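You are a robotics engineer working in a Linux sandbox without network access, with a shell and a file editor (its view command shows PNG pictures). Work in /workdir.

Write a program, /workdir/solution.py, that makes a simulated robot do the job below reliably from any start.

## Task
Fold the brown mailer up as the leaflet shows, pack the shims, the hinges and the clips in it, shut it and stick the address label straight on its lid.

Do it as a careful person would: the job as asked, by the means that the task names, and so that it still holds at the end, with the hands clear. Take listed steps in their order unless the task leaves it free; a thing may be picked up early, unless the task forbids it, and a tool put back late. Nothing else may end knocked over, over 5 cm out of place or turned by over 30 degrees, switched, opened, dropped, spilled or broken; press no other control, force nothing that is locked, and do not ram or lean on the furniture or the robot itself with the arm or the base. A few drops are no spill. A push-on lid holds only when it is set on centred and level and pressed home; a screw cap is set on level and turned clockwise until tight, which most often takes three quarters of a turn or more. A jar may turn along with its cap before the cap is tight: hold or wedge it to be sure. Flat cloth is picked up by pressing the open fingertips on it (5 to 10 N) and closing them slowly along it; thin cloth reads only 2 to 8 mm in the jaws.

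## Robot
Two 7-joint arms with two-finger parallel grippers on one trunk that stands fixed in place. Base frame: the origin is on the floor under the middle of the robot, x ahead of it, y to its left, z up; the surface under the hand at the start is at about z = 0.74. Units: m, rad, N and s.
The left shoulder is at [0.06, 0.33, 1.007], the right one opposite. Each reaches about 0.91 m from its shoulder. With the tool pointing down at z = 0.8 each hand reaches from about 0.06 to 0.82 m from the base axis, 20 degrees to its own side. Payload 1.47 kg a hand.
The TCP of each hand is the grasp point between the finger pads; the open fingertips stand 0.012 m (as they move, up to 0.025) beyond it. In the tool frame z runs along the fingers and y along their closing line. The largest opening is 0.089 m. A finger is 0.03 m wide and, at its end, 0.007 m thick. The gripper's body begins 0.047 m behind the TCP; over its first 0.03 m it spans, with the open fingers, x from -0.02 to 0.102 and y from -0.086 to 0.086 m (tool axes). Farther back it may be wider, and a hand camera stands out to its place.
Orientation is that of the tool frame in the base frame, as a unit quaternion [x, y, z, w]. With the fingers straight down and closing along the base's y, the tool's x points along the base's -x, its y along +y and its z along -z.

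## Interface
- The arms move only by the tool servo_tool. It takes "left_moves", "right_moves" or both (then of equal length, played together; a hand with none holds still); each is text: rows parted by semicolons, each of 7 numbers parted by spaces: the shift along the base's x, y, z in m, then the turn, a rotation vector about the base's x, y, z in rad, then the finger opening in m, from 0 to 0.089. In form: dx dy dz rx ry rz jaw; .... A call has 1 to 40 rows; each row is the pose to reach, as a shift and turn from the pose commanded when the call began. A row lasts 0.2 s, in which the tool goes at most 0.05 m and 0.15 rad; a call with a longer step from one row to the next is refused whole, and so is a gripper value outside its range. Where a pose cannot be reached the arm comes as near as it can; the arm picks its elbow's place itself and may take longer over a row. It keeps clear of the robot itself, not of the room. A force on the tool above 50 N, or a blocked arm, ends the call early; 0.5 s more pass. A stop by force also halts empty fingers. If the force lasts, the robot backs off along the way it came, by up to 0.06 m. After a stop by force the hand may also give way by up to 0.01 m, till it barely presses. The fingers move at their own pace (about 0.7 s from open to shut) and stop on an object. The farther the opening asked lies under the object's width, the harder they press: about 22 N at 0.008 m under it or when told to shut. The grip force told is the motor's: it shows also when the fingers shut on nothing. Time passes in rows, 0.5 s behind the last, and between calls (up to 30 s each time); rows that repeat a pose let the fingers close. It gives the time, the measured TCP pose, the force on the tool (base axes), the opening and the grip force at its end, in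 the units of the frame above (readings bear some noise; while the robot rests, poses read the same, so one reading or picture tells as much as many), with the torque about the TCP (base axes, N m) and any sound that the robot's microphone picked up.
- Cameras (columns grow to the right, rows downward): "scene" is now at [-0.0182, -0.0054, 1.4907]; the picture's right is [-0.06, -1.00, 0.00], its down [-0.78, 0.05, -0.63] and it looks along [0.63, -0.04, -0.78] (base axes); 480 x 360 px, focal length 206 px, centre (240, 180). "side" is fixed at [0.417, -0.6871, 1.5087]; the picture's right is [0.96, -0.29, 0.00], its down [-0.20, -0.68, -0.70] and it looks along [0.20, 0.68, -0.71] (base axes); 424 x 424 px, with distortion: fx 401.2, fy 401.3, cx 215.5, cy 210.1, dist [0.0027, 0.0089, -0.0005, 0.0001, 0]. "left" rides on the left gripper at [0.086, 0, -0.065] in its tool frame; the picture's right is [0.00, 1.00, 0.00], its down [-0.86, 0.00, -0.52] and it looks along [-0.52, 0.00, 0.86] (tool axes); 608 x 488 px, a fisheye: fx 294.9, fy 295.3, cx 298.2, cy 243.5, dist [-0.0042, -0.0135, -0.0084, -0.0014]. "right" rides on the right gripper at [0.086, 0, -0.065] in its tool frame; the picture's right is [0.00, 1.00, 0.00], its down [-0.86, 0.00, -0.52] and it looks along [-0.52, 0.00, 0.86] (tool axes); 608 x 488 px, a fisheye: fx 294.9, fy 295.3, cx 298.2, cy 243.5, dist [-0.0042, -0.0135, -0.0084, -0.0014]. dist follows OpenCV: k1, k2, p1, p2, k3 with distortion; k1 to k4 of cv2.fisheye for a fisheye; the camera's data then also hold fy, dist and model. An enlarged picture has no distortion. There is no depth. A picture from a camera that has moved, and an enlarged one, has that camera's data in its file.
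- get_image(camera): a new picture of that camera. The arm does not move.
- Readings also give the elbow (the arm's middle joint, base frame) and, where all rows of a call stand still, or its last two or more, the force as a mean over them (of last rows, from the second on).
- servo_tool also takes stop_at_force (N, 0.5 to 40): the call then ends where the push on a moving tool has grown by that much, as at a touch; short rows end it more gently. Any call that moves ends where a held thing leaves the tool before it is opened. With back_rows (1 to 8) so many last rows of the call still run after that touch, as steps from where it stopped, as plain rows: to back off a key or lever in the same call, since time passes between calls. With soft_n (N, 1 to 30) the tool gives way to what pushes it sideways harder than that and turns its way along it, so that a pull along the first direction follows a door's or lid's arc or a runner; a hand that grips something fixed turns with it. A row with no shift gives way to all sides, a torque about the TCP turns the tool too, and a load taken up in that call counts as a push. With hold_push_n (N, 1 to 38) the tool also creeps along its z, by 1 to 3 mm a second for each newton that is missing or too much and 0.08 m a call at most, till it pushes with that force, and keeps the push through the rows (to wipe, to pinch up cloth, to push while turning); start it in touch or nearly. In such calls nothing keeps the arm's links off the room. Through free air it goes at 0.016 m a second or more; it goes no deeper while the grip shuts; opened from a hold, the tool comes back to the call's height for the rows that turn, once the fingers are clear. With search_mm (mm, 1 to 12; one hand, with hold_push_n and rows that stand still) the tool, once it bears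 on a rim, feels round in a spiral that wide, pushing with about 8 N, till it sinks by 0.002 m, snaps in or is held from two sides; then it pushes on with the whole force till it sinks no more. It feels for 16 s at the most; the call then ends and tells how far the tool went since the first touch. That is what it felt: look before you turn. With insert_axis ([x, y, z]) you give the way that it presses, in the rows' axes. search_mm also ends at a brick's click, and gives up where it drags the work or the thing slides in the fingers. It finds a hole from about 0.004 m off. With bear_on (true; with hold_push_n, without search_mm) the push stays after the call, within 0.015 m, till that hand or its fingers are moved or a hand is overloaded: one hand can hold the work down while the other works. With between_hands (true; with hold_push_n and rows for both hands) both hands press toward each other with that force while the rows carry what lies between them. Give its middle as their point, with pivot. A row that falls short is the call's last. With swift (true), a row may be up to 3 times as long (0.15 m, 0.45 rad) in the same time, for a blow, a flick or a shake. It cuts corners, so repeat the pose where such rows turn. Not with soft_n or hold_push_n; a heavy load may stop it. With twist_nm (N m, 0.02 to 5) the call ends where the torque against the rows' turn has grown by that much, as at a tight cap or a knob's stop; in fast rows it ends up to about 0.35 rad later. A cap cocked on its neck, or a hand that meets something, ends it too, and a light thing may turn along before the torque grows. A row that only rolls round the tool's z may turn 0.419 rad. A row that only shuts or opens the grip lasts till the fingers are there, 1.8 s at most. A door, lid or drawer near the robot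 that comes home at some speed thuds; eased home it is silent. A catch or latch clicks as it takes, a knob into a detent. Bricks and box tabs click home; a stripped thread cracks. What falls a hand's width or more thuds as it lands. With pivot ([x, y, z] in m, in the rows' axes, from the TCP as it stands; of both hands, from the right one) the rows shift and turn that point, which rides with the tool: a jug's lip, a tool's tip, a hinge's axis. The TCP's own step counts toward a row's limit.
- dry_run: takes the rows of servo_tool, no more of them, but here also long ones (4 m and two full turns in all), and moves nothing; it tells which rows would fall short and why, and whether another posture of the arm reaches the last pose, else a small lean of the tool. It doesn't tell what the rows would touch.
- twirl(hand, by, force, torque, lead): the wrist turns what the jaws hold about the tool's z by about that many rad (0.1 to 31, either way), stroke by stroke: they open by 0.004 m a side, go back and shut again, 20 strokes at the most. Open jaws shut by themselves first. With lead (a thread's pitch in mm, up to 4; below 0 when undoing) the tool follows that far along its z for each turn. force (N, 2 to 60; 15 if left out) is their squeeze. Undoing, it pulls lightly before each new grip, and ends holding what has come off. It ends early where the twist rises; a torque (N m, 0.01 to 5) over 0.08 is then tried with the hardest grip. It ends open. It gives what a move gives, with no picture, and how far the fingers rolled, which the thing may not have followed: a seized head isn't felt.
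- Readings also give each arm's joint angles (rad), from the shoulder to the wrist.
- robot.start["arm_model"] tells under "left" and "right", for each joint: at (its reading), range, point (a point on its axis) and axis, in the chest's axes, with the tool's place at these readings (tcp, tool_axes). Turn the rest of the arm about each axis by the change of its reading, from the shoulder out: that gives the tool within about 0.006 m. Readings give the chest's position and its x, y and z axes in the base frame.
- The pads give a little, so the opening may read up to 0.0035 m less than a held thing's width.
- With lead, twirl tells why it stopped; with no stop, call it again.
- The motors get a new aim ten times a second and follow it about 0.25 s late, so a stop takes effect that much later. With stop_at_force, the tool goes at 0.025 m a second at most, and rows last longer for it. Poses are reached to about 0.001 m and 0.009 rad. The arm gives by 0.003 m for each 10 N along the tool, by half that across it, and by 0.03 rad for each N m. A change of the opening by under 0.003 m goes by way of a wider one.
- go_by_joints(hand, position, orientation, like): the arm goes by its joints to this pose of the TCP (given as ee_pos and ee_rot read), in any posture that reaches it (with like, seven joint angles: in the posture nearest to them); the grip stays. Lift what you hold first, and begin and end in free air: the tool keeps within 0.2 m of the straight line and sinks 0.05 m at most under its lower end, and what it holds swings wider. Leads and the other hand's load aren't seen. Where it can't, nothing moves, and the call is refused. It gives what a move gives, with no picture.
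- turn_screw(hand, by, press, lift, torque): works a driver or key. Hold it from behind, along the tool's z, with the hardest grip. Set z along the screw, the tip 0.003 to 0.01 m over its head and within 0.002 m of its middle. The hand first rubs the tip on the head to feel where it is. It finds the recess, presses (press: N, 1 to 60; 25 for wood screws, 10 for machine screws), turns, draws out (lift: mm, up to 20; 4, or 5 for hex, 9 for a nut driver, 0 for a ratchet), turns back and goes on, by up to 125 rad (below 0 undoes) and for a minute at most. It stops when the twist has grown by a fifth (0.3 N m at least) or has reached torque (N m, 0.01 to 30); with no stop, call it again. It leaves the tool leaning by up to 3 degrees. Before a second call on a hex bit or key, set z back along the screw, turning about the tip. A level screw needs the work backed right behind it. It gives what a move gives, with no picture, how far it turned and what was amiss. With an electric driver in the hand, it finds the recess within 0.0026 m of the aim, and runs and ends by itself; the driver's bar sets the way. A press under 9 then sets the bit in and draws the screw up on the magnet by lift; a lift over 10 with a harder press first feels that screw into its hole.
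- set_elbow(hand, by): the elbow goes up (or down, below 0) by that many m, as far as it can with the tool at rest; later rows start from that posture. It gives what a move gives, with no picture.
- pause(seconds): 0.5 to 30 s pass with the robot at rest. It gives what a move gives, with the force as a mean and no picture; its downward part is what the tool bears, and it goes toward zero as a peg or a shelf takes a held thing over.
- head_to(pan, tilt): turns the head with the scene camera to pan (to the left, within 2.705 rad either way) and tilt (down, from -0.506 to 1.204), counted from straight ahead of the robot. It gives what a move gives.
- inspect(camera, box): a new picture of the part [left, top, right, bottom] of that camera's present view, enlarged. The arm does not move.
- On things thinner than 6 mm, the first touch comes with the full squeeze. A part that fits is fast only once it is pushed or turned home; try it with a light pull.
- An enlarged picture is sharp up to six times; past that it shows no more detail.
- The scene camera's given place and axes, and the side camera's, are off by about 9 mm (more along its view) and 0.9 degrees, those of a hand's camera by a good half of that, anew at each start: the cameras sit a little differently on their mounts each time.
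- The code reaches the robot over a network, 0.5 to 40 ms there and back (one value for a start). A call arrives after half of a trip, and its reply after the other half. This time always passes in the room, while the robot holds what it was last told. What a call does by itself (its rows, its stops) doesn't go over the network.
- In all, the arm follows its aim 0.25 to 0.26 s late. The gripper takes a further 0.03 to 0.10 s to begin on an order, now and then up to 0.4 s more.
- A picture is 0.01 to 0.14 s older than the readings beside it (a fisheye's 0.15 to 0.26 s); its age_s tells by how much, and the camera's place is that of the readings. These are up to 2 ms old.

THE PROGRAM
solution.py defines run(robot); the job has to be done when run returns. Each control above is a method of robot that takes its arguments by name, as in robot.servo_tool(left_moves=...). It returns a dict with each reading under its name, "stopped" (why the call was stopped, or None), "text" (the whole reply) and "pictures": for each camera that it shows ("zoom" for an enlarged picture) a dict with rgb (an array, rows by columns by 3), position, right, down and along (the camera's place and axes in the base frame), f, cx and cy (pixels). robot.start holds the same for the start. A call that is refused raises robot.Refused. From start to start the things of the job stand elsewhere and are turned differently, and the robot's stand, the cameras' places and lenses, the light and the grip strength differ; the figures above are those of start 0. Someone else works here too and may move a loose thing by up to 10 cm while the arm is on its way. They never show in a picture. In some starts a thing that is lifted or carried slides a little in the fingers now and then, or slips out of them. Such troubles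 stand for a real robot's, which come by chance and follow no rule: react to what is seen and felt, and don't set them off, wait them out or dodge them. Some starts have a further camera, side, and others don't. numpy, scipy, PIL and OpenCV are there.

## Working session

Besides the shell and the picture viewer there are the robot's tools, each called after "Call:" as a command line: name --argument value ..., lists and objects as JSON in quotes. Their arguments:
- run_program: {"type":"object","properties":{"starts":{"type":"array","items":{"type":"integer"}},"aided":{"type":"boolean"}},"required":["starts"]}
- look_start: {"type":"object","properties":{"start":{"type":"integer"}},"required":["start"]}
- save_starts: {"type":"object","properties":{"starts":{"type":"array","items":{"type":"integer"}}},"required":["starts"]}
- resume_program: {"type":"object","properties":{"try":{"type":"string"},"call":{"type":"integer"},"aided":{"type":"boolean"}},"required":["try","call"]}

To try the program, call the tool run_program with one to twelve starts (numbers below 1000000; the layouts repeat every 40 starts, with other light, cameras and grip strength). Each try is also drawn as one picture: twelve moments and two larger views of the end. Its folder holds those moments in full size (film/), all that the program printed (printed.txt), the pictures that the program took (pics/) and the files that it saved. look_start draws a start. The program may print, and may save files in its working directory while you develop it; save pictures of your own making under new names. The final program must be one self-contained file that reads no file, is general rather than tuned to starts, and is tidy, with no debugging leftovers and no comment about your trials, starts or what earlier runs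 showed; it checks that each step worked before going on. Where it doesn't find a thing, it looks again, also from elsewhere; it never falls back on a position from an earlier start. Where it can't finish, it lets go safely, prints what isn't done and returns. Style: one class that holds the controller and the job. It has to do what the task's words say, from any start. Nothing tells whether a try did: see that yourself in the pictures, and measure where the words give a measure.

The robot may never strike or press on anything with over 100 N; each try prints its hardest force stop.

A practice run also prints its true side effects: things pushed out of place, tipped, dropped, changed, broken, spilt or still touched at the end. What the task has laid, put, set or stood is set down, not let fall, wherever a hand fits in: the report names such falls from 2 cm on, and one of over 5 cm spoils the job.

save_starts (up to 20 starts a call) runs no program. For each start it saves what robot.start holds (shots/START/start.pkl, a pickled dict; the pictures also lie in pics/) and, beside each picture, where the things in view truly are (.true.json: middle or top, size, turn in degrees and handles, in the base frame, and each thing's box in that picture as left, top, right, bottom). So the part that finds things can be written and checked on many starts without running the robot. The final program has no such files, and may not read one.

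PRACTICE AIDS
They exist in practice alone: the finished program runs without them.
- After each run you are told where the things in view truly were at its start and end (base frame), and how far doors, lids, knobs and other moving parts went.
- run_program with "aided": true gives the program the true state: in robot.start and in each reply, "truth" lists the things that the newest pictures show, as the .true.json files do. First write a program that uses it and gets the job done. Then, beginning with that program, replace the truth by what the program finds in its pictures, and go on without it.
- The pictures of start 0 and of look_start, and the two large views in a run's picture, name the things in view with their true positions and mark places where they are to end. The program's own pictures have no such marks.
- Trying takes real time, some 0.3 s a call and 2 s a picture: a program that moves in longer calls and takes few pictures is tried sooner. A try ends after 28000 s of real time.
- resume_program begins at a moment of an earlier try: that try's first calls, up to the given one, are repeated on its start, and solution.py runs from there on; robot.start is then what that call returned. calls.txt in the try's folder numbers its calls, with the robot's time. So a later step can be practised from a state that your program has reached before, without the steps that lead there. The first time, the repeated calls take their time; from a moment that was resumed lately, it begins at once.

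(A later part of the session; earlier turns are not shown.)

Call:
run_program --starts '[374,414,454,494,534,574,614,654,694,734,774,814]'

```text
start 374: the program ran to its end; ended at 640 s after 434 calls; force stops 0; side effects: none; picture: runs/109_start374/film.png
truly, at the start (base frame, m): brown mailer middle [0.478, -0.045, 0.741], turned -93.0 degrees; shims middle [0.501, 0.381, 0.748], turned -60.0 degrees; brown mailer inside top [0.482, -0.045, 0.743], turned -93.0 degrees; hinges middle [0.719, 0.188, 0.748], turned 131.0 degrees; clips middle [0.596, 0.26, 0.748], turned 164.0 degrees; address label middle [0.43, -0.406, 0.815], turned -88.0 degrees; brown mailer left inner wall middle [0.489, 0.167, 0.741], turned to 0.0 degrees (shut 90.0, open 0.0); brown mailer left wall top middle [0.487, 0.129, 0.741], turned to 0.0 degrees (shut 90.0, open 0.0); brown mailer left front ear middle [0.394, 0.08, 0.741], turned to -0.0 degrees (shut 90.0, open 0.0); brown mailer left outer wall middle [0.485, 0.089, 0.741], turned to -0.0 degrees (shut 90.0, open 0.0); brown mailer front wall middle [0.387, -0.04, 0.741], turned to -0.0 degrees (shut 90.0, open 0.0); brown mailer right front ear middle [0.381, -0.159, 0.741], turned to -0.0 degrees (shut 90.0, open 0.0); brown mailer right outer wall middle [0.47, -0.179, 0.741], turned to -0.0 degrees (shut 90.0, open 0.0); brown mailer left back ear middle [0.574, 0.07, 0.741], turned to 0.0 degrees (shut 90.0, open 0.0); brown mailer right wall top middle [0.468, -0.219, 0.741], turned to 0.0 degrees (shut 90.0, open 0.0); brown mailer right inner wall middle [0.466, -0.257, 0.741], turned to 0.0 degrees (shut 90.0, open 0.0)
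truly, at the end (base frame, m): brown mailer middle [0.571, -0.007, 0.741], turned -97.0 degrees; shims middle [0.574, -0.008, 0.751], turned -98.0 degrees; brown mailer inside top [0.575, -0.008, 0.743], turned -97.0 degrees; hinges middle [0.573, -0.009, 0.767], turned 83.0 degrees; clips middle [0.574, -0.009, 0.783], turned 83.0 degrees; address label middle [0.572, -0.029, 0.813], turned -96.0 degrees; brown mailer left wall top middle [0.582, 0.087, 0.814], turned to 88.4 degrees (shut 90.0, open 0.0); brown mailer left outer wall middle [0.583, 0.09, 0.778], turned to 89.6 degrees (shut 90.0, open 0.0); brown mailer left lid wing middle [0.584, 0.079, 0.785], turned to 89.2 degrees (shut 90.0, open 0.0); brown mailer left inner wall middle [0.582, 0.083, 0.778], turned to 91.0 degrees (shut 90.0, open 0.0); brown mailer left back ear middle [0.612, 0.083, 0.776], turned to 89.5 degrees (shut 90.0, open 0.0); brown mailer left front ear middle [0.551, 0.091, 0.776], turned to 89.5 degrees (shut 90.0, open 0.0); brown mailer lid middle [0.572, -0.007, 0.811], turned to 91.9 degrees (shut 90.0, open 0.0); brown mailer back wall middle [0.626, -0.014, 0.778], turned to 90.5 degrees (shut 90.0, open 0.0); brown mailer tuck flap middle [0.519, -0.001, 0.776], turned to 87.7 degrees (shut 90.0, open 0.0); brown mailer front wall middle [0.515, -0.001, 0.777], turned to 89.2 degrees (shut 90.0, open 0.0)
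truly, parts that move: brown mailer left inner wall turns from 90 (shut) to 0 (open) degrees: 0 at the start, 0 to 109.3 on the way, 91 at the end; brown mailer left wall top turns from 90 (shut) to 0 (open) degrees: 0 at the start, -0.5 to 97.9 on the way, 88.4 at the end; brown mailer left front ear turns from 90 (shut) to 0 (open) degrees: -0 at the start, -14.8 to 168.8 on the way, 89.5 at the end; brown mailer left outer wall turns from 90 (shut) to 0 (open) degrees: -0 at the start, -0 to 90.3 on the way, 89.6 at the end; brown mailer front wall turns from 90 (shut) to 0 (open) degrees: -0 at the start, -0.1 to 151.4 on the way, 89.2 at the end; brown mailer right front ear turns from 90 (shut) to 0 (open) degrees: -0 at the start, -33.3 to 171.8 on the way, 89.5 at the end; brown mailer right outer wall turns from 90 (shut) to 0 (open) degrees: -0 at the start, -0 to 90.2 on the way, 89.6 at the end; brown mailer left back ear turns from 90 (shut) to 0 (open) degrees: 0 at the start, -14.2 to 167.8 on the way, 89.5 at the end
The mailer is folded, packed, shut and labelled.

start 414: the program ran to its end; ended at 652 s after 433 calls; force stops 0; side effects: none; picture: runs/109_start414/film.png
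truly, at the start (base frame, m): brown mailer middle [0.478, -0.045, 0.741], turned -93.0 degrees; shims middle [0.501, 0.381, 0.748], turned -60.0 degrees; brown mailer inside top [0.482, -0.045, 0.743], turned -93.0 degrees; hinges middle [0.719, 0.188, 0.748], turned 131.0 degrees; clips middle [0.596, 0.261, 0.748], turned 164.0 degrees; address label middle [0.431, -0.406, 0.815], turned -88.0 degrees; brown mailer left inner wall middle [0.489, 0.167, 0.741], turned to 0.0 degrees (shut 90.0, open 0.0); brown mailer left wall top middle [0.487, 0.129, 0.741], turned to 0.0 degrees (shut 90.0, open 0.0); brown mailer left front ear middle [0.394, 0.08, 0.741], turned to -0.0 degrees (shut 90.0, open 0.0); brown mailer left outer wall middle [0.485, 0.09, 0.741], turned to -0.0 degrees (shut 90.0, open 0.0); brown mailer right outer wall middle [0.47, -0.179, 0.741], turned to -0.0 degrees (shut 90.0, open 0.0); brown mailer right front ear middle [0.381, -0.159, 0.741], turned to -0.0 degrees (shut 90.0, open 0.0); brown mailer right wall top middle [0.468, -0.218, 0.741], turned to 0.0 degrees (shut 90.0, open 0.0); brown mailer left back ear middle [0.574, 0.07, 0.741], turned to 0.0 degrees (shut 90.0, open 0.0); brown mailer right inner wall middle [0.466, -0.257, 0.741], turned to 0.0 degrees (shut 90.0, open 0.0); brown mailer right back ear middle [0.561, -0.169, 0.741], turned to 0.0 degrees (shut 90.0, open 0.0)
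truly, at the end (base frame, m): brown mailer middle [0.574, -0.006, 0.741], turned -97.0 degrees; shims middle [0.577, -0.009, 0.751], turned -97.0 degrees; brown mailer inside top [0.578, -0.007, 0.743], turned -97.0 degrees; hinges middle [0.576, -0.004, 0.767], turned 83.0 degrees; clips middle [0.578, -0.007, 0.783], turned 83.0 degrees; address label middle [0.573, -0.03, 0.813], turned -97.0 degrees; brown mailer left wall top middle [0.585, 0.088, 0.814], turned to 89.2 degrees (shut 90.0, open 0.0); brown mailer left outer wall middle [0.586, 0.092, 0.778], turned to 89.6 degrees (shut 90.0, open 0.0); brown mailer left lid wing middle [0.587, 0.079, 0.785], turned to 92.2 degrees (shut 90.0, open 0.0); brown mailer left inner wall middle [0.585, 0.085, 0.778], turned to 90.2 degrees (shut 90.0, open 0.0); brown mailer left front ear middle [0.554, 0.092, 0.776], turned to 89.5 degrees (shut 90.0, open 0.0); brown mailer left back ear middle [0.616, 0.085, 0.776], turned to 89.5 degrees (shut 90.0, open 0.0); brown mailer lid middle [0.575, -0.006, 0.811], turned to 91.9 degrees (shut 90.0, open 0.0); brown mailer back wall middle [0.629, -0.013, 0.778], turned to 90.5 degrees (shut 90.0, open 0.0); brown mailer tuck flap middle [0.522, 0.0, 0.776], turned to 87.6 degrees (shut 90.0, open 0.0); brown mailer front wall middle [0.519, 0.001, 0.777], turned to 89.2 degrees (shut 90.0, open 0.0)
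truly, parts that move: brown mailer left inner wall turns from 90 (shut) to 0 (open) degrees: 0 at the start, -0.2 to 109.6 on the way, 90.2 at the end; brown mailer left wall top turns from 90 (shut) to 0 (open) degrees: 0 at the start, -0.4 to 98 on the way, 89.2 at the end; brown mailer left front ear turns from 90 (shut) to 0 (open) degrees: -0 at the start, -12.9 to 167.7 on the way, 89.5 at the end; brown mailer left outer wall turns from 90 (shut) to 0 (open) degrees: -0 at the start, -0 to 90.3 on the way, 89.6 at the end; brown mailer right outer wall turns from 90 (shut) to 0 (open) degrees: -0 at the start, -0 to 90.3 on the way, 89.6 at the end; brown mailer right front ear turns from 90 (shut) to 0 (open) degrees: -0 at the start, -30.8 to 172 on the way, 89.5 at the end; brown mailer right wall top turns from 90 (shut) to 0 (open) degrees: 0 at the start, -0.5 to 98 on the way, 84.7 at the end; brown mailer left back ear turns from 90 (shut) to 0 (open) degrees: 0 at the start, -23 to 165 on the way, 89.5 at the end
The mailer is folded, packed, shut and labelled.

start 454: the program ran to its end; ended at 674 s after 458 calls; force stops 0; side effects: none; picture: runs/109_start454/film.png
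truly, at the start (base frame, m): brown mailer middle [0.478, -0.045, 0.741], turned -93.0 degrees; shims middle [0.501, 0.381, 0.748], turned -60.0 degrees; brown mailer inside top [0.482, -0.045, 0.743], turned -93.0 degrees; hinges middle [0.719, 0.188, 0.748], turned 131.0 degrees; clips middle [0.596, 0.261, 0.748], turned 164.0 degrees; address label middle [0.431, -0.406, 0.815], turned -88.0 degrees; brown mailer right outer wall middle [0.47, -0.179, 0.741], turned to -0.0 degrees (shut 90.0, open 0.0); brown mailer right front ear middle [0.381, -0.159, 0.741], turned to -0.0 degrees (shut 90.0, open 0.0); brown mailer right wall top middle [0.468, -0.218, 0.741], turned to 0.0 degrees (shut 90.0, open 0.0); brown mailer right inner wall middle [0.466, -0.257, 0.741], turned to 0.0 degrees (shut 90.0, open 0.0); brown mailer right back ear middle [0.561, -0.169, 0.741], turned to 0.0 degrees (shut 90.0, open 0.0); brown mailer front wall middle [0.387, -0.04, 0.741], turned to -0.0 degrees (shut 90.0, open 0.0); brown mailer back wall middle [0.569, -0.05, 0.741], turned to -0.0 degrees (shut 90.0, open 0.0); label feeder middle [0.479, -0.404, 0.777], turned -88.0 degrees; brown mailer right lid wing middle [0.652, -0.168, 0.741], turned to 0.0 degrees (shut 90.0, open 0.0); brown mailer left inner wall middle [0.489, 0.167, 0.741], turned to 0.0 degrees (shut 90.0, open 0.0)
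truly, at the end (base frame, m): brown mailer middle [0.572, -0.008, 0.741], turned -97.0 degrees; shims middle [0.576, -0.011, 0.751], turned -96.0 degrees; brown mailer inside top [0.576, -0.009, 0.743], turned -97.0 degrees; hinges middle [0.576, -0.01, 0.767], turned 83.0 degrees; clips middle [0.576, -0.01, 0.783], turned 83.0 degrees; address label middle [0.571, -0.033, 0.813], turned -96.0 degrees; brown mailer left wall top middle [0.583, 0.086, 0.814], turned to 89.4 degrees (shut 90.0, open 0.0); brown mailer left outer wall middle [0.583, 0.09, 0.778], turned to 89.6 degrees (shut 90.0, open 0.0); brown mailer left lid wing middle [0.584, 0.078, 0.785], turned to 89.2 degrees (shut 90.0, open 0.0); brown mailer left inner wall middle [0.582, 0.083, 0.778], turned to 90.0 degrees (shut 90.0, open 0.0); brown mailer left back ear middle [0.613, 0.083, 0.776], turned to 89.5 degrees (shut 90.0, open 0.0); brown mailer left front ear middle [0.552, 0.09, 0.776], turned to 89.5 degrees (shut 90.0, open 0.0); brown mailer lid middle [0.572, -0.008, 0.811], turned to 91.7 degrees (shut 90.0, open 0.0); brown mailer back wall middle [0.626, -0.015, 0.778], turned to 90.8 degrees (shut 90.0, open 0.0); brown mailer front wall middle [0.516, -0.002, 0.777], turned to 89.2 degrees (shut 90.0, open 0.0); brown mailer tuck flap middle [0.519, -0.002, 0.776], turned to 87.9 degrees (shut 90.0, open 0.0)
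truly, parts that move: brown mailer right outer wall turns from 90 (shut) to 0 (open) degrees: -0 at the start, -0 to 90.3 on the way, 89.6 at the end; brown mailer right front ear turns from 90 (shut) to 0 (open) degrees: -0 at the start, -19.1 to 171 on the way, 89.5 at the end; brown mailer right wall top turns from 90 (shut) to 0 (open) degrees: 0 at the start, -0.5 to 98.2 on the way, 87.8 at the end; brown mailer right inner wall turns from 90 (shut) to 0 (open) degrees: 0 at the start, -0.4 to 109.6 on the way, 91.7 at the end; brown mailer right back ear turns from 90 (shut) to 0 (open) degrees: 0 at the start, -22.2 to 165.5 on the way, 89.5 at the end; brown mailer front wall turns from 90 (shut) to 0 (open) degrees: -0 at the start, -0.1 to 147.2 on the way, 89.2 at the end; brown mailer back wall turns from 90 (shut) to 0 (open) degrees: -0 at the start, -0 to 147.8 on the way, 90.8 at the end; brown mailer right lid wing turns from 90 (shut) to 0 (open) degrees: 0 at the start, 0 to 172 on the way, 89.2 at the end
The mailer is folded, packed, shut and labelled.

start 494: the program ran to its end; ended at 654 s after 434 calls; force stops 0; side effects: none; picture: runs/109_start494/film.png
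truly, at the start (base frame, m): brown mailer middle [0.478, -0.045, 0.741], turned -93.0 degrees; shims middle [0.501, 0.381, 0.748], turned -60.0 degrees; brown mailer inside top [0.482, -0.045, 0.743], turned -93.0 degrees; hinges middle [0.719, 0.188, 0.748], turned 131.0 degrees; clips middle [0.596, 0.26, 0.748], turned 164.0 degrees; address label middle [0.43, -0.406, 0.815], turned -88.0 degrees; brown mailer left inner wall middle [0.489, 0.167, 0.741], turned to 0.0 degrees (shut 90.0, open 0.0); brown mailer left wall top middle [0.487, 0.129, 0.741], turned to 0.0 degrees (shut 90.0, open 0.0); brown mailer right outer wall middle [0.47, -0.179, 0.741], turned to -0.0 degrees (shut 90.0, open 0.0); brown mailer right front ear middle [0.381, -0.159, 0.741], turned to -0.0 degrees (shut 90.0, open 0.0); brown mailer left outer wall middle [0.485, 0.089, 0.741], turned to -0.0 degrees (shut 90.0, open 0.0); brown mailer right wall top middle [0.468, -0.219, 0.741], turned to 0.0 degrees (shut 90.0, open 0.0); brown mailer front wall middle [0.387, -0.04, 0.741], turned to -0.0 degrees (shut 90.0, open 0.0); brown mailer right back ear middle [0.561, -0.169, 0.741], turned to 0.0 degrees (shut 90.0, open 0.0); brown mailer right inner wall middle [0.466, -0.257, 0.741], turned to 0.0 degrees (shut 90.0, open 0.0); brown mailer left front ear middle [0.394, 0.08, 0.741], turned to -0.0 degrees (shut 90.0, open 0.0)
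truly, at the end (base frame, m): brown mailer middle [0.572, -0.003, 0.741], turned -98.0 degrees; shims middle [0.579, -0.006, 0.751], turned -98.0 degrees; brown mailer inside top [0.576, -0.004, 0.743], turned -98.0 degrees; hinges middle [0.577, -0.005, 0.767], turned 83.0 degrees; clips middle [0.575, -0.004, 0.783], turned 83.0 degrees; address label middle [0.57, -0.025, 0.813], turned -98.0 degrees; brown mailer left wall top middle [0.585, 0.091, 0.814], turned to 89.6 degrees (shut 90.0, open 0.0); brown mailer left outer wall middle [0.585, 0.094, 0.778], turned to 89.6 degrees (shut 90.0, open 0.0); brown mailer left lid wing middle [0.586, 0.083, 0.785], turned to 89.2 degrees (shut 90.0, open 0.0); brown mailer left inner wall middle [0.584, 0.087, 0.778], turned to 89.9 degrees (shut 90.0, open 0.0); brown mailer left front ear middle [0.554, 0.095, 0.776], turned to 89.5 degrees (shut 90.0, open 0.0); brown mailer left back ear middle [0.615, 0.087, 0.776], turned to 89.5 degrees (shut 90.0, open 0.0); brown mailer lid middle [0.573, -0.003, 0.811], turned to 91.5 degrees (shut 90.0, open 0.0); brown mailer back wall middle [0.627, -0.011, 0.778], turned to 91.0 degrees (shut 90.0, open 0.0); brown mailer front wall middle [0.517, 0.004, 0.777], turned to 89.2 degrees (shut 90.0, open 0.0); brown mailer tuck flap middle [0.52, 0.004, 0.776], turned to 88.2 degrees (shut 90.0, open 0.0)
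truly, parts that move: brown mailer left inner wall turns from 90 (shut) to 0 (open) degrees: 0 at the start, -0.1 to 109.3 on the way, 89.9 at the end; brown mailer left wall top turns from 90 (shut) to 0 (open) degrees: 0 at the start, -0.5 to 98.3 on the way, 89.6 at the end; brown mailer right outer wall turns from 90 (shut) to 0 (open) degrees: -0 at the start, -0.3 to 90.3 on the way, 89.7 at the end; brown mailer right front ear turns from 90 (shut) to 0 (open) degrees: -0 at the start, -26.7 to 170.6 on the way, 89.5 at the end; brown mailer left outer wall turns from 90 (shut) to 0 (open) degrees: -0 at the start, -0 to 90.3 on the way, 89.6 at the end; brown mailer right wall top turns from 90 (shut) to 0 (open) degrees: 0 at the start, -0.4 to 98 on the way, 82.5 at the end; brown mailer front wall turns from 90 (shut) to 0 (open) degrees: -0 at the start, -0 to 149.3 on the way, 89.2 at the end; brown mailer right back ear turns from 90 (shut) to 0 (open) degrees: 0 at the start, -13.9 to 161.4 on the way, 89.5 at the end
The mailer is folded, packed, shut and labelled.

start 534: the program ran to its end; ended at 675 s after 467 calls; force stops 0; side effects: none; picture: runs/109_start534/film.png
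truly, at the start (base frame, m): brown mailer middle [0.478, -0.045, 0.741], turned -93.0 degrees; shims middle [0.501, 0.381, 0.748], turned -60.0 degrees; brown mailer inside top [0.482, -0.045, 0.743], turned -93.0 degrees; hinges middle [0.719, 0.188, 0.748], turned 131.0 degrees; clips middle [0.596, 0.261, 0.748], turned 164.0 degrees; address label middle [0.431, -0.406, 0.815], turned -88.0 degrees; brown mailer right outer wall middle [0.47, -0.179, 0.741], turned to -0.0 degrees (shut 90.0, open 0.0); brown mailer right wall top middle [0.468, -0.218, 0.741], turned to 0.0 degrees (shut 90.0, open 0.0); brown mailer right front ear middle [0.381, -0.159, 0.741], turned to -0.0 degrees (shut 90.0, open 0.0); brown mailer right inner wall middle [0.466, -0.257, 0.741], turned to 0.0 degrees (shut 90.0, open 0.0); brown mailer right back ear middle [0.561, -0.169, 0.741], turned to 0.0 degrees (shut 90.0, open 0.0); brown mailer left inner wall middle [0.489, 0.167, 0.741], turned to 0.0 degrees (shut 90.0, open 0.0); brown mailer front wall middle [0.387, -0.04, 0.741], turned to -0.0 degrees (shut 90.0, open 0.0); brown mailer back wall middle [0.569, -0.05, 0.741], turned to -0.0 degrees (shut 90.0, open 0.0); brown mailer left wall top middle [0.487, 0.129, 0.741], turned to 0.0 degrees (shut 90.0, open 0.0); brown mailer right lid wing middle [0.652, -0.168, 0.741], turned to 0.0 degrees (shut 90.0, open 0.0)
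truly, at the end (base frame, m): brown mailer middle [0.571, -0.007, 0.741], turned -97.0 degrees; shims middle [0.576, -0.007, 0.751], turned -97.0 degrees; brown mailer inside top [0.575, -0.007, 0.743], turned -97.0 degrees; hinges middle [0.575, -0.008, 0.767], turned 83.0 degrees; clips middle [0.576, -0.009, 0.783], turned 83.0 degrees; address label middle [0.572, -0.032, 0.813], turned -96.0 degrees; brown mailer left wall top middle [0.582, 0.088, 0.814], turned to 89.0 degrees (shut 90.0, open 0.0); brown mailer left outer wall middle [0.583, 0.091, 0.778], turned to 89.6 degrees (shut 90.0, open 0.0); brown mailer left lid wing middle [0.584, 0.079, 0.785], turned to 89.2 degrees (shut 90.0, open 0.0); brown mailer left inner wall middle [0.582, 0.084, 0.778], turned to 90.4 degrees (shut 90.0, open 0.0); brown mailer left back ear middle [0.613, 0.084, 0.776], turned to 89.5 degrees (shut 90.0, open 0.0); brown mailer left front ear middle [0.551, 0.091, 0.776], turned to 89.5 degrees (shut 90.0, open 0.0); brown mailer lid middle [0.572, -0.007, 0.811], turned to 92.0 degrees (shut 90.0, open 0.0); brown mailer back wall middle [0.626, -0.014, 0.778], turned to 90.5 degrees (shut 90.0, open 0.0); brown mailer tuck flap middle [0.519, -0.001, 0.776], turned to 87.6 degrees (shut 90.0, open 0.0); brown mailer front wall middle [0.516, 0.0, 0.777], turned to 89.2 degrees (shut 90.0, open 0.0)
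truly, parts that move: brown mailer right outer wall turns from 90 (shut) to 0 (open) degrees: -0 at the start, -0 to 90.3 on the way, 89.6 at the end; brown mailer right wall top turns from 90 (shut) to 0 (open) degrees: 0 at the start, -0.5 to 98.4 on the way, 90.7 at the end; brown mailer right front ear turns from 90 (shut) to 0 (open) degrees: -0 at the start, -30.5 to 171.9 on the way, 89.5 at the end; brown mailer right inner wall turns from 90 (shut) to 0 (open) degrees: 0 at the start, -0.5 to 109.6 on the way, 88.7 at the end; brown mailer right back ear turns from 90 (shut) to 0 (open) degrees: 0 at the start, -22.2 to 164.6 on the way, 89.5 at the end; brown mailer left inner wall turns from 90 (shut) to 0 (open) degrees: 0 at the start, -0.1 to 109.4 on the way, 90.4 at the end; brown mailer front wall turns from 90 (shut) to 0 (open) degrees: -0 at the start, -0.1 to 151.4 on the way, 89.2 at the end; brown mailer back wall turns from 90 (shut) to 0 (open) degrees: -0 at the start, -0 to 147.8 on the way, 90.5 at the end
The mailer is folded, packed, shut and labelled.

start 574: the program ran to its end; ended at 719 s after 488 calls; force stops 0; side effects: none; picture: runs/109_start574/film.png
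truly, at the start (base frame, m): brown mailer middle [0.478, -0.045, 0.741], turned -93.0 degrees; shims middle [0.501, 0.381, 0.748], turned -60.0 degrees; brown mailer inside top [0.482, -0.045, 0.743], turned -93.0 degrees; hinges middle [0.719, 0.188, 0.748], turned 131.0 degrees; clips middle [0.596, 0.26, 0.748], turned 164.0 degrees; address label middle [0.43, -0.406, 0.815], turned -88.0 degrees; brown mailer right outer wall middle [0.47, -0.179, 0.741], turned to -0.0 degrees (shut 90.0, open 0.0); brown mailer right front ear middle [0.381, -0.159, 0.741], turned to -0.0 degrees (shut 90.0, open 0.0); brown mailer front wall middle [0.387, -0.04, 0.741], turned to -0.0 degrees (shut 90.0, open 0.0); brown mailer right wall top middle [0.468, -0.219, 0.741], turned to 0.0 degrees (shut 90.0, open 0.0); brown mailer right back ear middle [0.561, -0.169, 0.741], turned to 0.0 degrees (shut 90.0, open 0.0); brown mailer back wall middle [0.569, -0.05, 0.741], turned to -0.0 degrees (shut 90.0, open 0.0); brown mailer right inner wall middle [0.466, -0.257, 0.741], turned to 0.0 degrees (shut 90.0, open 0.0); brown mailer left front ear middle [0.394, 0.08, 0.741], turned to -0.0 degrees (shut 90.0, open 0.0); brown mailer left outer wall middle [0.485, 0.089, 0.741], turned to -0.0 degrees (shut 90.0, open 0.0); brown mailer right lid wing middle [0.652, -0.168, 0.741], turned to 0.0 degrees (shut 90.0, open 0.0)
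truly, at the end (base frame, m): brown mailer middle [0.57, -0.006, 0.741], turned -97.0 degrees; shims middle [0.573, -0.007, 0.751], turned -97.0 degrees; hinges middle [0.576, -0.009, 0.767], turned 83.0 degrees; clips middle [0.573, -0.01, 0.783], turned 83.0 degrees; address label middle [0.57, -0.032, 0.813], turned -95.0 degrees; brown mailer left wall top middle [0.582, 0.088, 0.814], turned to 90.1 degrees (shut 90.0, open 0.0); brown mailer left outer wall middle [0.582, 0.092, 0.778], turned to 89.6 degrees (shut 90.0, open 0.0); brown mailer left lid wing middle [0.583, 0.08, 0.785], turned to 89.2 degrees (shut 90.0, open 0.0); brown mailer left inner wall middle [0.581, 0.085, 0.778], turned to 89.3 degrees (shut 90.0, open 0.0); brown mailer left back ear middle [0.612, 0.085, 0.776], turned to 89.5 degrees (shut 90.0, open 0.0); brown mailer left front ear middle [0.55, 0.092, 0.777], turned to 89.5 degrees (shut 90.0, open 0.0); brown mailer lid middle [0.571, -0.006, 0.811], turned to 91.7 degrees (shut 90.0, open 0.0); brown mailer back wall middle [0.625, -0.013, 0.778], turned to 90.7 degrees (shut 90.0, open 0.0); brown mailer tuck flap middle [0.518, 0.0, 0.776], turned to 87.9 degrees (shut 90.0, open 0.0); brown mailer front wall middle [0.514, 0.001, 0.777], turned to 88.4 degrees (shut 90.0, open 0.0); label feeder middle [0.478, -0.404, 0.777], turned -88.0 degrees
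truly, parts that move: brown mailer right outer wall turns from 90 (shut) to 0 (open) degrees: -0 at the start, -0 to 90.3 on the way, 89.6 at the end; brown mailer right front ear turns from 90 (shut) to 0 (open) degrees: -0 at the start, -22.2 to 170.5 on the way, 89.5 at the end; brown mailer front wall turns from 90 (shut) to 0 (open) degrees: -0 at the start, -0 to 148.4 on the way, 88.4 at the end; brown mailer right wall top turns from 90 (shut) to 0 (open) degrees: 0 at the start, -0.5 to 98.4 on the way, 88.7 at the end; brown mailer right back ear turns from 90 (shut) to 0 (open) degrees: 0 at the start, -28.3 to 163.1 on the way, 89.5 at the end; brown mailer back wall turns from 90 (shut) to 0 (open) degrees: -0 at the start, -0 to 150.5 on the way, 90.7 at the end; brown mailer right inner wall turns from 90 (shut) to 0 (open) degrees: 0 at the start, -0.4 to 109.2 on the way, 90.7 at the end; brown mailer left front ear turns from 90 (shut) to 0 (open) degrees: -0 at the start, -9.8 to 172 on the way, 89.5 at the end
The mailer is folded, packed, shut and labelled.

start 614: the program ran to its end; ended at 531 s after 374 calls; force stops 0; side effects: none; picture: runs/109_start614/film.png
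truly, at the start (base frame, m): brown mailer middle [0.478, -0.045, 0.741], turned -93.0 degrees; shims middle [0.501, 0.381, 0.748], turned -60.0 degrees; brown mailer inside top [0.482, -0.045, 0.743], turned -93.0 degrees; hinges middle [0.719, 0.188, 0.748], turned 131.0 degrees; clips middle [0.596, 0.261, 0.748], turned 164.0 degrees; address label middle [0.431, -0.406, 0.815], turned -88.0 degrees; brown mailer left inner wall middle [0.489, 0.167, 0.741], turned to 0.0 degrees (shut 90.0, open 0.0); brown mailer left wall top middle [0.487, 0.129, 0.741], turned to 0.0 degrees (shut 90.0, open 0.0); brown mailer left front ear middle [0.394, 0.08, 0.741], turned to -0.0 degrees (shut 90.0, open 0.0); brown mailer left outer wall middle [0.485, 0.09, 0.741], turned to -0.0 degrees (shut 90.0, open 0.0); brown mailer right outer wall middle [0.47, -0.179, 0.741], turned to -0.0 degrees (shut 90.0, open 0.0); brown mailer right front ear middle [0.381, -0.159, 0.741], turned to -0.0 degrees (shut 90.0, open 0.0); brown mailer right wall top middle [0.468, -0.218, 0.741], turned to 0.0 degrees (shut 90.0, open 0.0); brown mailer right inner wall middle [0.466, -0.257, 0.741], turned to 0.0 degrees (shut 90.0, open 0.0); brown mailer right back ear middle [0.561, -0.169, 0.741], turned to 0.0 degrees (shut 90.0, open 0.0); brown mailer front wall middle [0.387, -0.04, 0.741], turned to -0.0 degrees (shut 90.0, open 0.0)
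truly, at the end (base frame, m): brown mailer middle [0.489, 0.0, 0.741], turned -90.0 degrees; shims middle [0.495, 0.002, 0.751], turned -89.0 degrees; brown mailer inside top [0.493, 0.0, 0.743], turned -90.0 degrees; hinges middle [0.692, 0.394, 0.748], turned 135.0 degrees; clips middle [0.671, 0.326, 0.748], turned 135.0 degrees; address label middle [0.431, -0.406, 0.815], turned -88.0 degrees; label feeder middle [0.479, -0.404, 0.777], turned -88.0 degrees; brown mailer right lid wing middle [0.569, -0.087, 0.87], turned to 88.4 degrees (shut 90.0, open 0.0); brown mailer right wall top middle [0.489, -0.095, 0.814], turned to 90.2 degrees (shut 90.0, open 0.0); brown mailer right outer wall middle [0.489, -0.098, 0.778], turned to 89.6 degrees (shut 90.0, open 0.0); brown mailer right front ear middle [0.459, -0.095, 0.776], turned to 89.5 degrees (shut 90.0, open 0.0); brown mailer right inner wall middle [0.489, -0.091, 0.778], turned to 89.2 degrees (shut 90.0, open 0.0); brown mailer right back ear middle [0.524, -0.095, 0.778], turned to 89.5 degrees (shut 90.0, open 0.0); brown mailer tuck flap middle [0.617, 0.001, 0.923], turned to 59.1 degrees (shut 90.0, open 0.0); brown mailer left lid wing middle [0.569, 0.087, 0.87], turned to 91.6 degrees (shut 90.0, open 0.0); brown mailer lid middle [0.589, 0.001, 0.852], turned to -37.5 degrees (shut 90.0, open 0.0)
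truly, parts that move: brown mailer left inner wall turns from 90 (shut) to 0 (open) degrees: 0 at the start, 0 to 109.5 on the way, 88.8 at the end; brown mailer left wall top turns from 90 (shut) to 0 (open) degrees: 0 at the start, -0.4 to 97.9 on the way, 90.6 at the end; brown mailer left front ear turns from 90 (shut) to 0 (open) degrees: -0 at the start, -12.7 to 172 on the way, 89.5 at the end; brown mailer left outer wall turns from 90 (shut) to 0 (open) degrees: -0 at the start, -0 to 90.3 on the way, 89.6 at the end; brown mailer right outer wall turns from 90 (shut) to 0 (open) degrees: -0 at the start, -0 to 90.3 on the way, 89.6 at the end; brown mailer right front ear turns from 90 (shut) to 0 (open) degrees: -0 at the start, -28.7 to 168.8 on the way, 89.5 at the end; brown mailer right wall top turns from 90 (shut) to 0 (open) degrees: 0 at the start, -0.4 to 98.3 on the way, 90.2 at the end; brown mailer right inner wall turns from 90 (shut) to 0 (open) degrees: 0 at the start, -0.3 to 110.9 on the way, 89.2 at the end
Giving up: I cannot pick up the hinges. Not done: pack, shut, label.

start 654: the program ran to its end; ended at 627 s after 419 calls; force stops 0; side effects: none; picture: runs/109_start654/film.png
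truly, at the start (base frame, m): brown mailer middle [0.478, -0.045, 0.741], turned -93.0 degrees; shims middle [0.501, 0.381, 0.748], turned -60.0 degrees; brown mailer inside top [0.482, -0.045, 0.743], turned -93.0 degrees; hinges middle [0.719, 0.188, 0.748], turned 131.0 degrees; clips middle [0.596, 0.261, 0.748], turned 164.0 degrees; address label middle [0.431, -0.406, 0.815], turned -88.0 degrees; brown mailer right back ear middle [0.561, -0.169, 0.741], turned to 0.0 degrees (shut 90.0, open 0.0); brown mailer left inner wall middle [0.489, 0.167, 0.741], turned to 0.0 degrees (shut 90.0, open 0.0); brown mailer right lid wing middle [0.652, -0.168, 0.741], turned to 0.0 degrees (shut 90.0, open 0.0); brown mailer left wall top middle [0.487, 0.129, 0.741], turned to 0.0 degrees (shut 90.0, open 0.0); brown mailer right wall top middle [0.468, -0.218, 0.741], turned to 0.0 degrees (shut 90.0, open 0.0); brown mailer right inner wall middle [0.466, -0.257, 0.741], turned to 0.0 degrees (shut 90.0, open 0.0); brown mailer left outer wall middle [0.485, 0.09, 0.741], turned to -0.0 degrees (shut 90.0, open 0.0); brown mailer right outer wall middle [0.47, -0.179, 0.741], turned to -0.0 degrees (shut 90.0, open 0.0); label feeder middle [0.479, -0.404, 0.777], turned -88.0 degrees; brown mailer left back ear middle [0.574, 0.07, 0.741], turned to 0.0 degrees (shut 90.0, open 0.0)
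truly, at the end (base frame, m): brown mailer middle [0.573, -0.006, 0.741], turned -97.0 degrees; shims middle [0.58, -0.01, 0.751], turned -97.0 degrees; brown mailer inside top [0.577, -0.006, 0.743], turned -97.0 degrees; hinges middle [0.578, -0.007, 0.767], turned 83.0 degrees; clips middle [0.576, -0.006, 0.783], turned 83.0 degrees; address label middle [0.573, -0.029, 0.813], turned -97.0 degrees; brown mailer left wall top middle [0.585, 0.089, 0.813], turned to 90.7 degrees (shut 90.0, open 0.0); brown mailer left outer wall middle [0.585, 0.092, 0.778], turned to 89.6 degrees (shut 90.0, open 0.0); brown mailer left lid wing middle [0.586, 0.081, 0.785], turned to 89.2 degrees (shut 90.0, open 0.0); brown mailer left inner wall middle [0.584, 0.085, 0.778], turned to 88.7 degrees (shut 90.0, open 0.0); brown mailer left front ear middle [0.554, 0.093, 0.776], turned to 89.5 degrees (shut 90.0, open 0.0); brown mailer left back ear middle [0.615, 0.085, 0.776], turned to 89.5 degrees (shut 90.0, open 0.0); brown mailer lid middle [0.574, -0.006, 0.811], turned to 91.8 degrees (shut 90.0, open 0.0); brown mailer back wall middle [0.628, -0.012, 0.778], turned to 90.7 degrees (shut 90.0, open 0.0); brown mailer tuck flap middle [0.521, 0.001, 0.776], turned to 87.8 degrees (shut 90.0, open 0.0); brown mailer front wall middle [0.517, 0.001, 0.777], turned to 89.2 degrees (shut 90.0, open 0.0)
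truly, parts that move: brown mailer right back ear turns from 90 (shut) to 0 (open) degrees: 0 at the start, -16.5 to 162.5 on the way, 89.5 at the end; brown mailer left inner wall turns from 90 (shut) to 0 (open) degrees: 0 at the start, 0 to 109.7 on the way, 88.7 at the end; brown mailer right lid wing turns from 90 (shut) to 0 (open) degrees: 0 at the start, 0 to 172 on the way, 89.2 at the end; brown mailer left wall top turns from 90 (shut) to 0 (open) degrees: 0 at the start, -0.4 to 97.7 on the way, 90.7 at the end; brown mailer right wall top turns from 90 (shut) to 0 (open) degrees: 0 at the start, -0.4 to 98.4 on the way, 84.3 at the end; brown mailer right inner wall turns from 90 (shut) to 0 (open) degrees: 0 at the start, -0.5 to 109.5 on the way, 95.1 at the end; brown mailer left outer wall turns from 90 (shut) to 0 (open) degrees: -0 at the start, -0.1 to 90.3 on the way, 89.6 at the end; brown mailer right outer wall turns from 90 (shut) to 0 (open) degrees: -0 at the start, -0.1 to 90.3 on the way, 89.6 at the end
The mailer is folded, packed, shut and labelled.

start 694: the program ran to its end; ended at 653 s after 439 calls; force stops 0; side effects: none; picture: runs/109_start694/film.png
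truly, at the start (base frame, m): brown mailer middle [0.478, -0.045, 0.741], turned -93.0 degrees; shims middle [0.501, 0.381, 0.748], turned -60.0 degrees; brown mailer inside top [0.482, -0.045, 0.743], turned -93.0 degrees; hinges middle [0.719, 0.188, 0.748], turned 131.0 degrees; clips middle [0.596, 0.261, 0.748], turned 164.0 degrees; address label middle [0.431, -0.406, 0.815], turned -88.0 degrees; brown mailer right back ear middle [0.561, -0.169, 0.741], turned to 0.0 degrees (shut 90.0, open 0.0); brown mailer right wall top middle [0.468, -0.218, 0.741], turned to 0.0 degrees (shut 90.0, open 0.0); brown mailer right outer wall middle [0.47, -0.179, 0.741], turned to -0.0 degrees (shut 90.0, open 0.0); brown mailer right inner wall middle [0.466, -0.257, 0.741], turned to 0.0 degrees (shut 90.0, open 0.0); brown mailer right lid wing middle [0.652, -0.168, 0.741], turned to 0.0 degrees (shut 90.0, open 0.0); label feeder middle [0.479, -0.404, 0.777], turned -88.0 degrees; brown mailer back wall middle [0.569, -0.05, 0.741], turned to -0.0 degrees (shut 90.0, open 0.0); brown mailer right front ear middle [0.381, -0.159, 0.741], turned to -0.0 degrees (shut 90.0, open 0.0); brown mailer left inner wall middle [0.489, 0.167, 0.741], turned to 0.0 degrees (shut 90.0, open 0.0); brown mailer lid middle [0.659, -0.055, 0.741], turned to -0.0 degrees (shut 90.0, open 0.0)
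truly, at the end (base frame, m): brown mailer middle [0.573, -0.009, 0.741], turned -97.0 degrees; shims middle [0.577, -0.01, 0.751], turned -97.0 degrees; brown mailer inside top [0.577, -0.009, 0.743], turned -97.0 degrees; hinges middle [0.578, -0.009, 0.767], turned 83.0 degrees; clips middle [0.576, -0.013, 0.783], turned 83.0 degrees; address label middle [0.574, -0.032, 0.813], turned -96.0 degrees; brown mailer left wall top middle [0.584, 0.086, 0.814], turned to 90.2 degrees (shut 90.0, open 0.0); brown mailer left outer wall middle [0.584, 0.089, 0.778], turned to 89.6 degrees (shut 90.0, open 0.0); brown mailer left lid wing middle [0.585, 0.078, 0.785], turned to 89.2 degrees (shut 90.0, open 0.0); brown mailer left inner wall middle [0.584, 0.082, 0.778], turned to 89.2 degrees (shut 90.0, open 0.0); brown mailer left front ear middle [0.553, 0.089, 0.776], turned to 89.5 degrees (shut 90.0, open 0.0); brown mailer left back ear middle [0.614, 0.082, 0.776], turned to 89.5 degrees (shut 90.0, open 0.0); brown mailer lid middle [0.573, -0.009, 0.811], turned to 91.7 degrees (shut 90.0, open 0.0); brown mailer back wall middle [0.627, -0.015, 0.778], turned to 90.7 degrees (shut 90.0, open 0.0); brown mailer front wall middle [0.517, -0.002, 0.777], turned to 89.2 degrees (shut 90.0, open 0.0); brown mailer tuck flap middle [0.52, -0.003, 0.776], turned to 87.9 degrees (shut 90.0, open 0.0)
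truly, parts that move: brown mailer right back ear turns from 90 (shut) to 0 (open) degrees: 0 at the start, -22.9 to 161.7 on the way, 89.5 at the end; brown mailer right wall top turns from 90 (shut) to 0 (open) degrees: 0 at the start, -0.4 to 98.1 on the way, 88.3 at the end; brown mailer right outer wall turns from 90 (shut) to 0 (open) degrees: -0 at the start, -0.1 to 90.3 on the way, 89.6 at the end; brown mailer right inner wall turns from 90 (shut) to 0 (open) degrees: 0 at the start, -0.4 to 110.7 on the way, 91.1 at the end; brown mailer right lid wing turns from 90 (shut) to 0 (open) degrees: 0 at the start, 0 to 172 on the way, 89.2 at the end; brown mailer back wall turns from 90 (shut) to 0 (open) degrees: -0 at the start, -0 to 148.1 on the way, 90.7 at the end; brown mailer right front ear turns from 90 (shut) to 0 (open) degrees: -0 at the start, -28.6 to 171.7 on the way, 89.5 at the end; brown mailer left inner wall turns from 90 (shut) to 0 (open) degrees: 0 at the start, 0 to 109.6 on the way, 89.2 at the end
The mailer is folded, packed, shut and labelled.

start 734: the program ran to its end; ended at 633 s after 436 calls; force stops 0; side effects: none; picture: runs/109_start734/film.png
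truly, at the start (base frame, m): brown mailer middle [0.478, -0.045, 0.741], turned -93.0 degrees; shims middle [0.501, 0.381, 0.748], turned -60.0 degrees; brown mailer inside top [0.482, -0.045, 0.743], turned -93.0 degrees; hinges middle [0.719, 0.188, 0.748], turned 131.0 degrees; clips middle [0.596, 0.261, 0.748], turned 164.0 degrees; address label middle [0.431, -0.406, 0.815], turned -88.0 degrees; brown mailer right front ear middle [0.381, -0.159, 0.741], turned to -0.0 degrees (shut 90.0, open 0.0); brown mailer front wall middle [0.387, -0.04, 0.741], turned to -0.0 degrees (shut 90.0, open 0.0); brown mailer left inner wall middle [0.489, 0.167, 0.741], turned to 0.0 degrees (shut 90.0, open 0.0); brown mailer right outer wall middle [0.47, -0.179, 0.741], turned to -0.0 degrees (shut 90.0, open 0.0); brown mailer left wall top middle [0.487, 0.129, 0.741], turned to 0.0 degrees (shut 90.0, open 0.0); brown mailer left front ear middle [0.394, 0.08, 0.741], turned to -0.0 degrees (shut 90.0, open 0.0); brown mailer right wall top middle [0.468, -0.218, 0.741], turned to 0.0 degrees (shut 90.0, open 0.0); brown mailer left outer wall middle [0.485, 0.09, 0.741], turned to -0.0 degrees (shut 90.0, open 0.0); brown mailer right inner wall middle [0.466, -0.257, 0.741], turned to 0.0 degrees (shut 90.0, open 0.0); brown mailer right back ear middle [0.561, -0.169, 0.741], turned to 0.0 degrees (shut 90.0, open 0.0)
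truly, at the end (base frame, m): brown mailer middle [0.571, -0.009, 0.741], turned -97.0 degrees; brown mailer inside top [0.575, -0.009, 0.743], turned -97.0 degrees; hinges middle [0.575, -0.009, 0.767], turned 83.0 degrees; clips middle [0.574, -0.011, 0.783], turned 82.0 degrees; address label middle [0.572, -0.034, 0.813], turned -95.0 degrees; brown mailer left wall top middle [0.583, 0.086, 0.814], turned to 87.7 degrees (shut 90.0, open 0.0); brown mailer left outer wall middle [0.583, 0.089, 0.778], turned to 89.6 degrees (shut 90.0, open 0.0); brown mailer left lid wing middle [0.584, 0.078, 0.785], turned to 89.2 degrees (shut 90.0, open 0.0); brown mailer left inner wall middle [0.582, 0.082, 0.778], turned to 91.8 degrees (shut 90.0, open 0.0); brown mailer left back ear middle [0.613, 0.082, 0.776], turned to 89.5 degrees (shut 90.0, open 0.0); brown mailer left front ear middle [0.552, 0.089, 0.776], turned to 89.5 degrees (shut 90.0, open 0.0); brown mailer lid middle [0.572, -0.009, 0.811], turned to 92.0 degrees (shut 90.0, open 0.0); brown mailer back wall middle [0.626, -0.016, 0.778], turned to 90.5 degrees (shut 90.0, open 0.0); brown mailer tuck flap middle [0.519, -0.003, 0.776], turned to 87.6 degrees (shut 90.0, open 0.0); brown mailer front wall middle [0.515, -0.002, 0.777], turned to 89.2 degrees (shut 90.0, open 0.0); label feeder middle [0.479, -0.404, 0.777], turned -88.0 degrees
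truly, parts that move: brown mailer right front ear turns from 90 (shut) to 0 (open) degrees: -0 at the start, -31 to 172 on the way, 89.5 at the end; brown mailer front wall turns from 90 (shut) to 0 (open) degrees: -0 at the start, -0.1 to 150.7 on the way, 89.2 at the end; brown mailer left inner wall turns from 90 (shut) to 0 (open) degrees: 0 at the start, 0 to 109.9 on the way, 91.8 at the end; brown mailer right outer wall turns from 90 (shut) to 0 (open) degrees: -0 at the start, -0 to 90.3 on the way, 89.6 at the end; brown mailer left wall top turns from 90 (shut) to 0 (open) degrees: 0 at the start, -0.4 to 97.8 on the way, 87.7 at the end; brown mailer left front ear turns from 90 (shut) to 0 (open) degrees: -0 at the start, -13.2 to 165.2 on the way, 89.5 at the end; brown mailer right wall top turns from 90 (shut) to 0 (open) degrees: 0 at the start, -0.7 to 98.3 on the way, 86.7 at the end; brown mailer left outer wall turns from 90 (shut) to 0 (open) degrees: -0 at the start, -0 to 90.3 on the way, 89.6 at the end
The mailer is folded, packed, shut and labelled.

start 774: the program ran to its end; ended at 653 s after 435 calls; force stops 0; side effects: none; picture: runs/109_start774/film.png
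truly, at the start (base frame, m): brown mailer middle [0.478, -0.045, 0.741], turned -93.0 degrees; shims middle [0.501, 0.381, 0.748], turned -60.0 degrees; brown mailer inside top [0.482, -0.045, 0.743], turned -93.0 degrees; hinges middle [0.719, 0.188, 0.748], turned 131.0 degrees; clips middle [0.596, 0.26, 0.748], turned 164.0 degrees; address label middle [0.43, -0.406, 0.815], turned -88.0 degrees; brown mailer left inner wall middle [0.489, 0.167, 0.741], turned to 0.0 degrees (shut 90.0, open 0.0); brown mailer right outer wall middle [0.47, -0.179, 0.741], turned to -0.0 degrees (shut 90.0, open 0.0); brown mailer right front ear middle [0.381, -0.159, 0.741], turned to -0.0 degrees (shut 90.0, open 0.0); brown mailer front wall middle [0.387, -0.04, 0.741], turned to -0.0 degrees (shut 90.0, open 0.0); brown mailer left wall top middle [0.487, 0.129, 0.741], turned to 0.0 degrees (shut 90.0, open 0.0); brown mailer right wall top middle [0.468, -0.219, 0.741], turned to 0.0 degrees (shut 90.0, open 0.0); brown mailer right back ear middle [0.561, -0.169, 0.741], turned to 0.0 degrees (shut 90.0, open 0.0); brown mailer back wall middle [0.569, -0.05, 0.741], turned to -0.0 degrees (shut 90.0, open 0.0); brown mailer left outer wall middle [0.485, 0.089, 0.741], turned to -0.0 degrees (shut 90.0, open 0.0); brown mailer right inner wall middle [0.466, -0.257, 0.741], turned to 0.0 degrees (shut 90.0, open 0.0)
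truly, at the end (base frame, m): brown mailer middle [0.572, -0.009, 0.741], turned -97.0 degrees; shims middle [0.575, -0.011, 0.751], turned -96.0 degrees; brown mailer inside top [0.576, -0.01, 0.743], turned -97.0 degrees; hinges middle [0.575, -0.01, 0.767], turned 83.0 degrees; clips middle [0.574, -0.008, 0.783], turned 83.0 degrees; address label middle [0.573, -0.035, 0.813], turned -96.0 degrees; brown mailer left wall top middle [0.584, 0.085, 0.814], turned to 87.4 degrees (shut 90.0, open 0.0); brown mailer left outer wall middle [0.584, 0.089, 0.778], turned to 89.6 degrees (shut 90.0, open 0.0); brown mailer left lid wing middle [0.585, 0.077, 0.785], turned to 90.4 degrees (shut 90.0, open 0.0); brown mailer left inner wall middle [0.583, 0.082, 0.778], turned to 92.0 degrees (shut 90.0, open 0.0); brown mailer left back ear middle [0.614, 0.082, 0.776], turned to 89.5 degrees (shut 90.0, open 0.0); brown mailer left front ear middle [0.553, 0.089, 0.776], turned to 89.5 degrees (shut 90.0, open 0.0); brown mailer lid middle [0.573, -0.009, 0.811], turned to 92.2 degrees (shut 90.0, open 0.0); brown mailer back wall middle [0.627, -0.016, 0.778], turned to 90.3 degrees (shut 90.0, open 0.0); brown mailer tuck flap middle [0.52, -0.003, 0.776], turned to 87.4 degrees (shut 90.0, open 0.0); brown mailer front wall middle [0.517, -0.002, 0.777], turned to 89.2 degrees (shut 90.0, open 0.0)
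truly, parts that move: brown mailer left inner wall turns from 90 (shut) to 0 (open) degrees: 0 at the start, 0 to 108.7 on the way, 92 at the end; brown mailer right outer wall turns from 90 (shut) to 0 (open) degrees: -0 at the start, -0 to 90.3 on the way, 89.6 at the end; brown mailer right front ear turns from 90 (shut) to 0 (open) degrees: -0 at the start, -29.7 to 168.1 on the way, 89.5 at the end; brown mailer front wall turns from 90 (shut) to 0 (open) degrees: -0 at the start, -0 to 150.9 on the way, 89.2 at the end; brown mailer left wall top turns from 90 (shut) to 0 (open) degrees: 0 at the start, -0.4 to 97.8 on the way, 87.4 at the end; brown mailer right wall top turns from 90 (shut) to 0 (open) degrees: 0 at the start, -0.5 to 93.1 on the way, 88.8 at the end; brown mailer right back ear turns from 90 (shut) to 0 (open) degrees: 0 at the start, -22.1 to 164 on the way, 89.5 at the end; brown mailer back wall turns from 90 (shut) to 0 (open) degrees: -0 at the start, -0 to 147.8 on the way, 90.3 at the end
The mailer is folded, packed, shut and labelled.

start 814: the program ran to its end; ended at 610 s after 421 calls; force stops 0; side effects: none; picture: runs/109_start814/film.png
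truly, at the start (base frame, m): brown mailer middle [0.478, -0.045, 0.741], turned -93.0 degrees; shims middle [0.501, 0.381, 0.748], turned -60.0 degrees; brown mailer inside top [0.482, -0.045, 0.743], turned -93.0 degrees; hinges middle [0.719, 0.188, 0.748], turned 131.0 degrees; clips middle [0.596, 0.26, 0.748], turned 164.0 degrees; address label middle [0.43, -0.406, 0.815], turned -88.0 degrees; brown mailer right outer wall middle [0.47, -0.179, 0.741], turned to -0.0 degrees (shut 90.0, open 0.0); brown mailer right front ear middle [0.381, -0.159, 0.741], turned to -0.0 degrees (shut 90.0, open 0.0); brown mailer left inner wall middle [0.489, 0.167, 0.741], turned to 0.0 degrees (shut 90.0, open 0.0); brown mailer right wall top middle [0.468, -0.219, 0.741], turned to 0.0 degrees (shut 90.0, open 0.0); brown mailer front wall middle [0.387, -0.04, 0.741], turned to -0.0 degrees (shut 90.0, open 0.0); brown mailer left wall top middle [0.487, 0.129, 0.741], turned to 0.0 degrees (shut 90.0, open 0.0); brown mailer right back ear middle [0.561, -0.169, 0.741], turned to 0.0 degrees (shut 90.0, open 0.0); brown mailer right inner wall middle [0.466, -0.257, 0.741], turned to 0.0 degrees (shut 90.0, open 0.0); brown mailer back wall middle [0.569, -0.05, 0.741], turned to -0.0 degrees (shut 90.0, open 0.0); brown mailer left outer wall middle [0.485, 0.089, 0.741], turned to -0.0 degrees (shut 90.0, open 0.0)
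truly, at the end (base frame, m): brown mailer middle [0.573, -0.004, 0.741], turned -96.0 degrees; shims middle [0.577, -0.003, 0.751], turned -96.0 degrees; brown mailer inside top [0.577, -0.005, 0.743], turned -96.0 degrees; hinges middle [0.576, -0.007, 0.767], turned 83.0 degrees; clips middle [0.576, -0.005, 0.783], turned 84.0 degrees; address label middle [0.574, -0.028, 0.813], turned -95.0 degrees; brown mailer left wall top middle [0.584, 0.09, 0.814], turned to 86.6 degrees (shut 90.0, open 0.0); brown mailer left outer wall middle [0.584, 0.094, 0.778], turned to 89.6 degrees (shut 90.0, open 0.0); brown mailer left lid wing middle [0.585, 0.082, 0.785], turned to 89.2 degrees (shut 90.0, open 0.0); brown mailer left inner wall middle [0.583, 0.086, 0.778], turned to 92.8 degrees (shut 90.0, open 0.0); brown mailer left back ear middle [0.614, 0.087, 0.776], turned to 89.5 degrees (shut 90.0, open 0.0); brown mailer left front ear middle [0.552, 0.094, 0.777], turned to 89.5 degrees (shut 90.0, open 0.0); brown mailer lid middle [0.574, -0.004, 0.811], turned to 91.9 degrees (shut 90.0, open 0.0); brown mailer back wall middle [0.628, -0.01, 0.778], turned to 90.5 degrees (shut 90.0, open 0.0); brown mailer tuck flap middle [0.521, 0.001, 0.776], turned to 87.7 degrees (shut 90.0, open 0.0); brown mailer front wall middle [0.517, 0.002, 0.777], turned to 88.6 degrees (shut 90.0, open 0.0)
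truly, parts that move: brown mailer right outer wall turns from 90 (shut) to 0 (open) degrees: -0 at the start, -0 to 90.3 on the way, 89.6 at the end; brown mailer right front ear turns from 90 (shut) to 0 (open) degrees: -0 at the start, -23.6 to 172 on the way, 89.5 at the end; brown mailer left inner wall turns from 90 (shut) to 0 (open) degrees: 0 at the start, -0.1 to 110.4 on the way, 92.8 at the end; brown mailer right wall top turns from 90 (shut) to 0 (open) degrees: 0 at the start, -0.5 to 95.8 on the way, 88.4 at the end; brown mailer front wall turns from 90 (shut) to 0 (open) degrees: -0 at the start, -0.1 to 148.2 on the way, 88.6 at the end; brown mailer left wall top turns from 90 (shut) to 0 (open) degrees: 0 at the start, -0.4 to 97.9 on the way, 86.6 at the end; brown mailer right back ear turns from 90 (shut) to 0 (open) degrees: 0 at the start, -22.2 to 166.6 on the way, 89.5 at the end; brown mailer right inner wall turns from 90 (shut) to 0 (open) degrees: 0 at the start, -0.5 to 109.3 on the way, 91 at the end
The mailer is folded, packed, shut and labelled.
```

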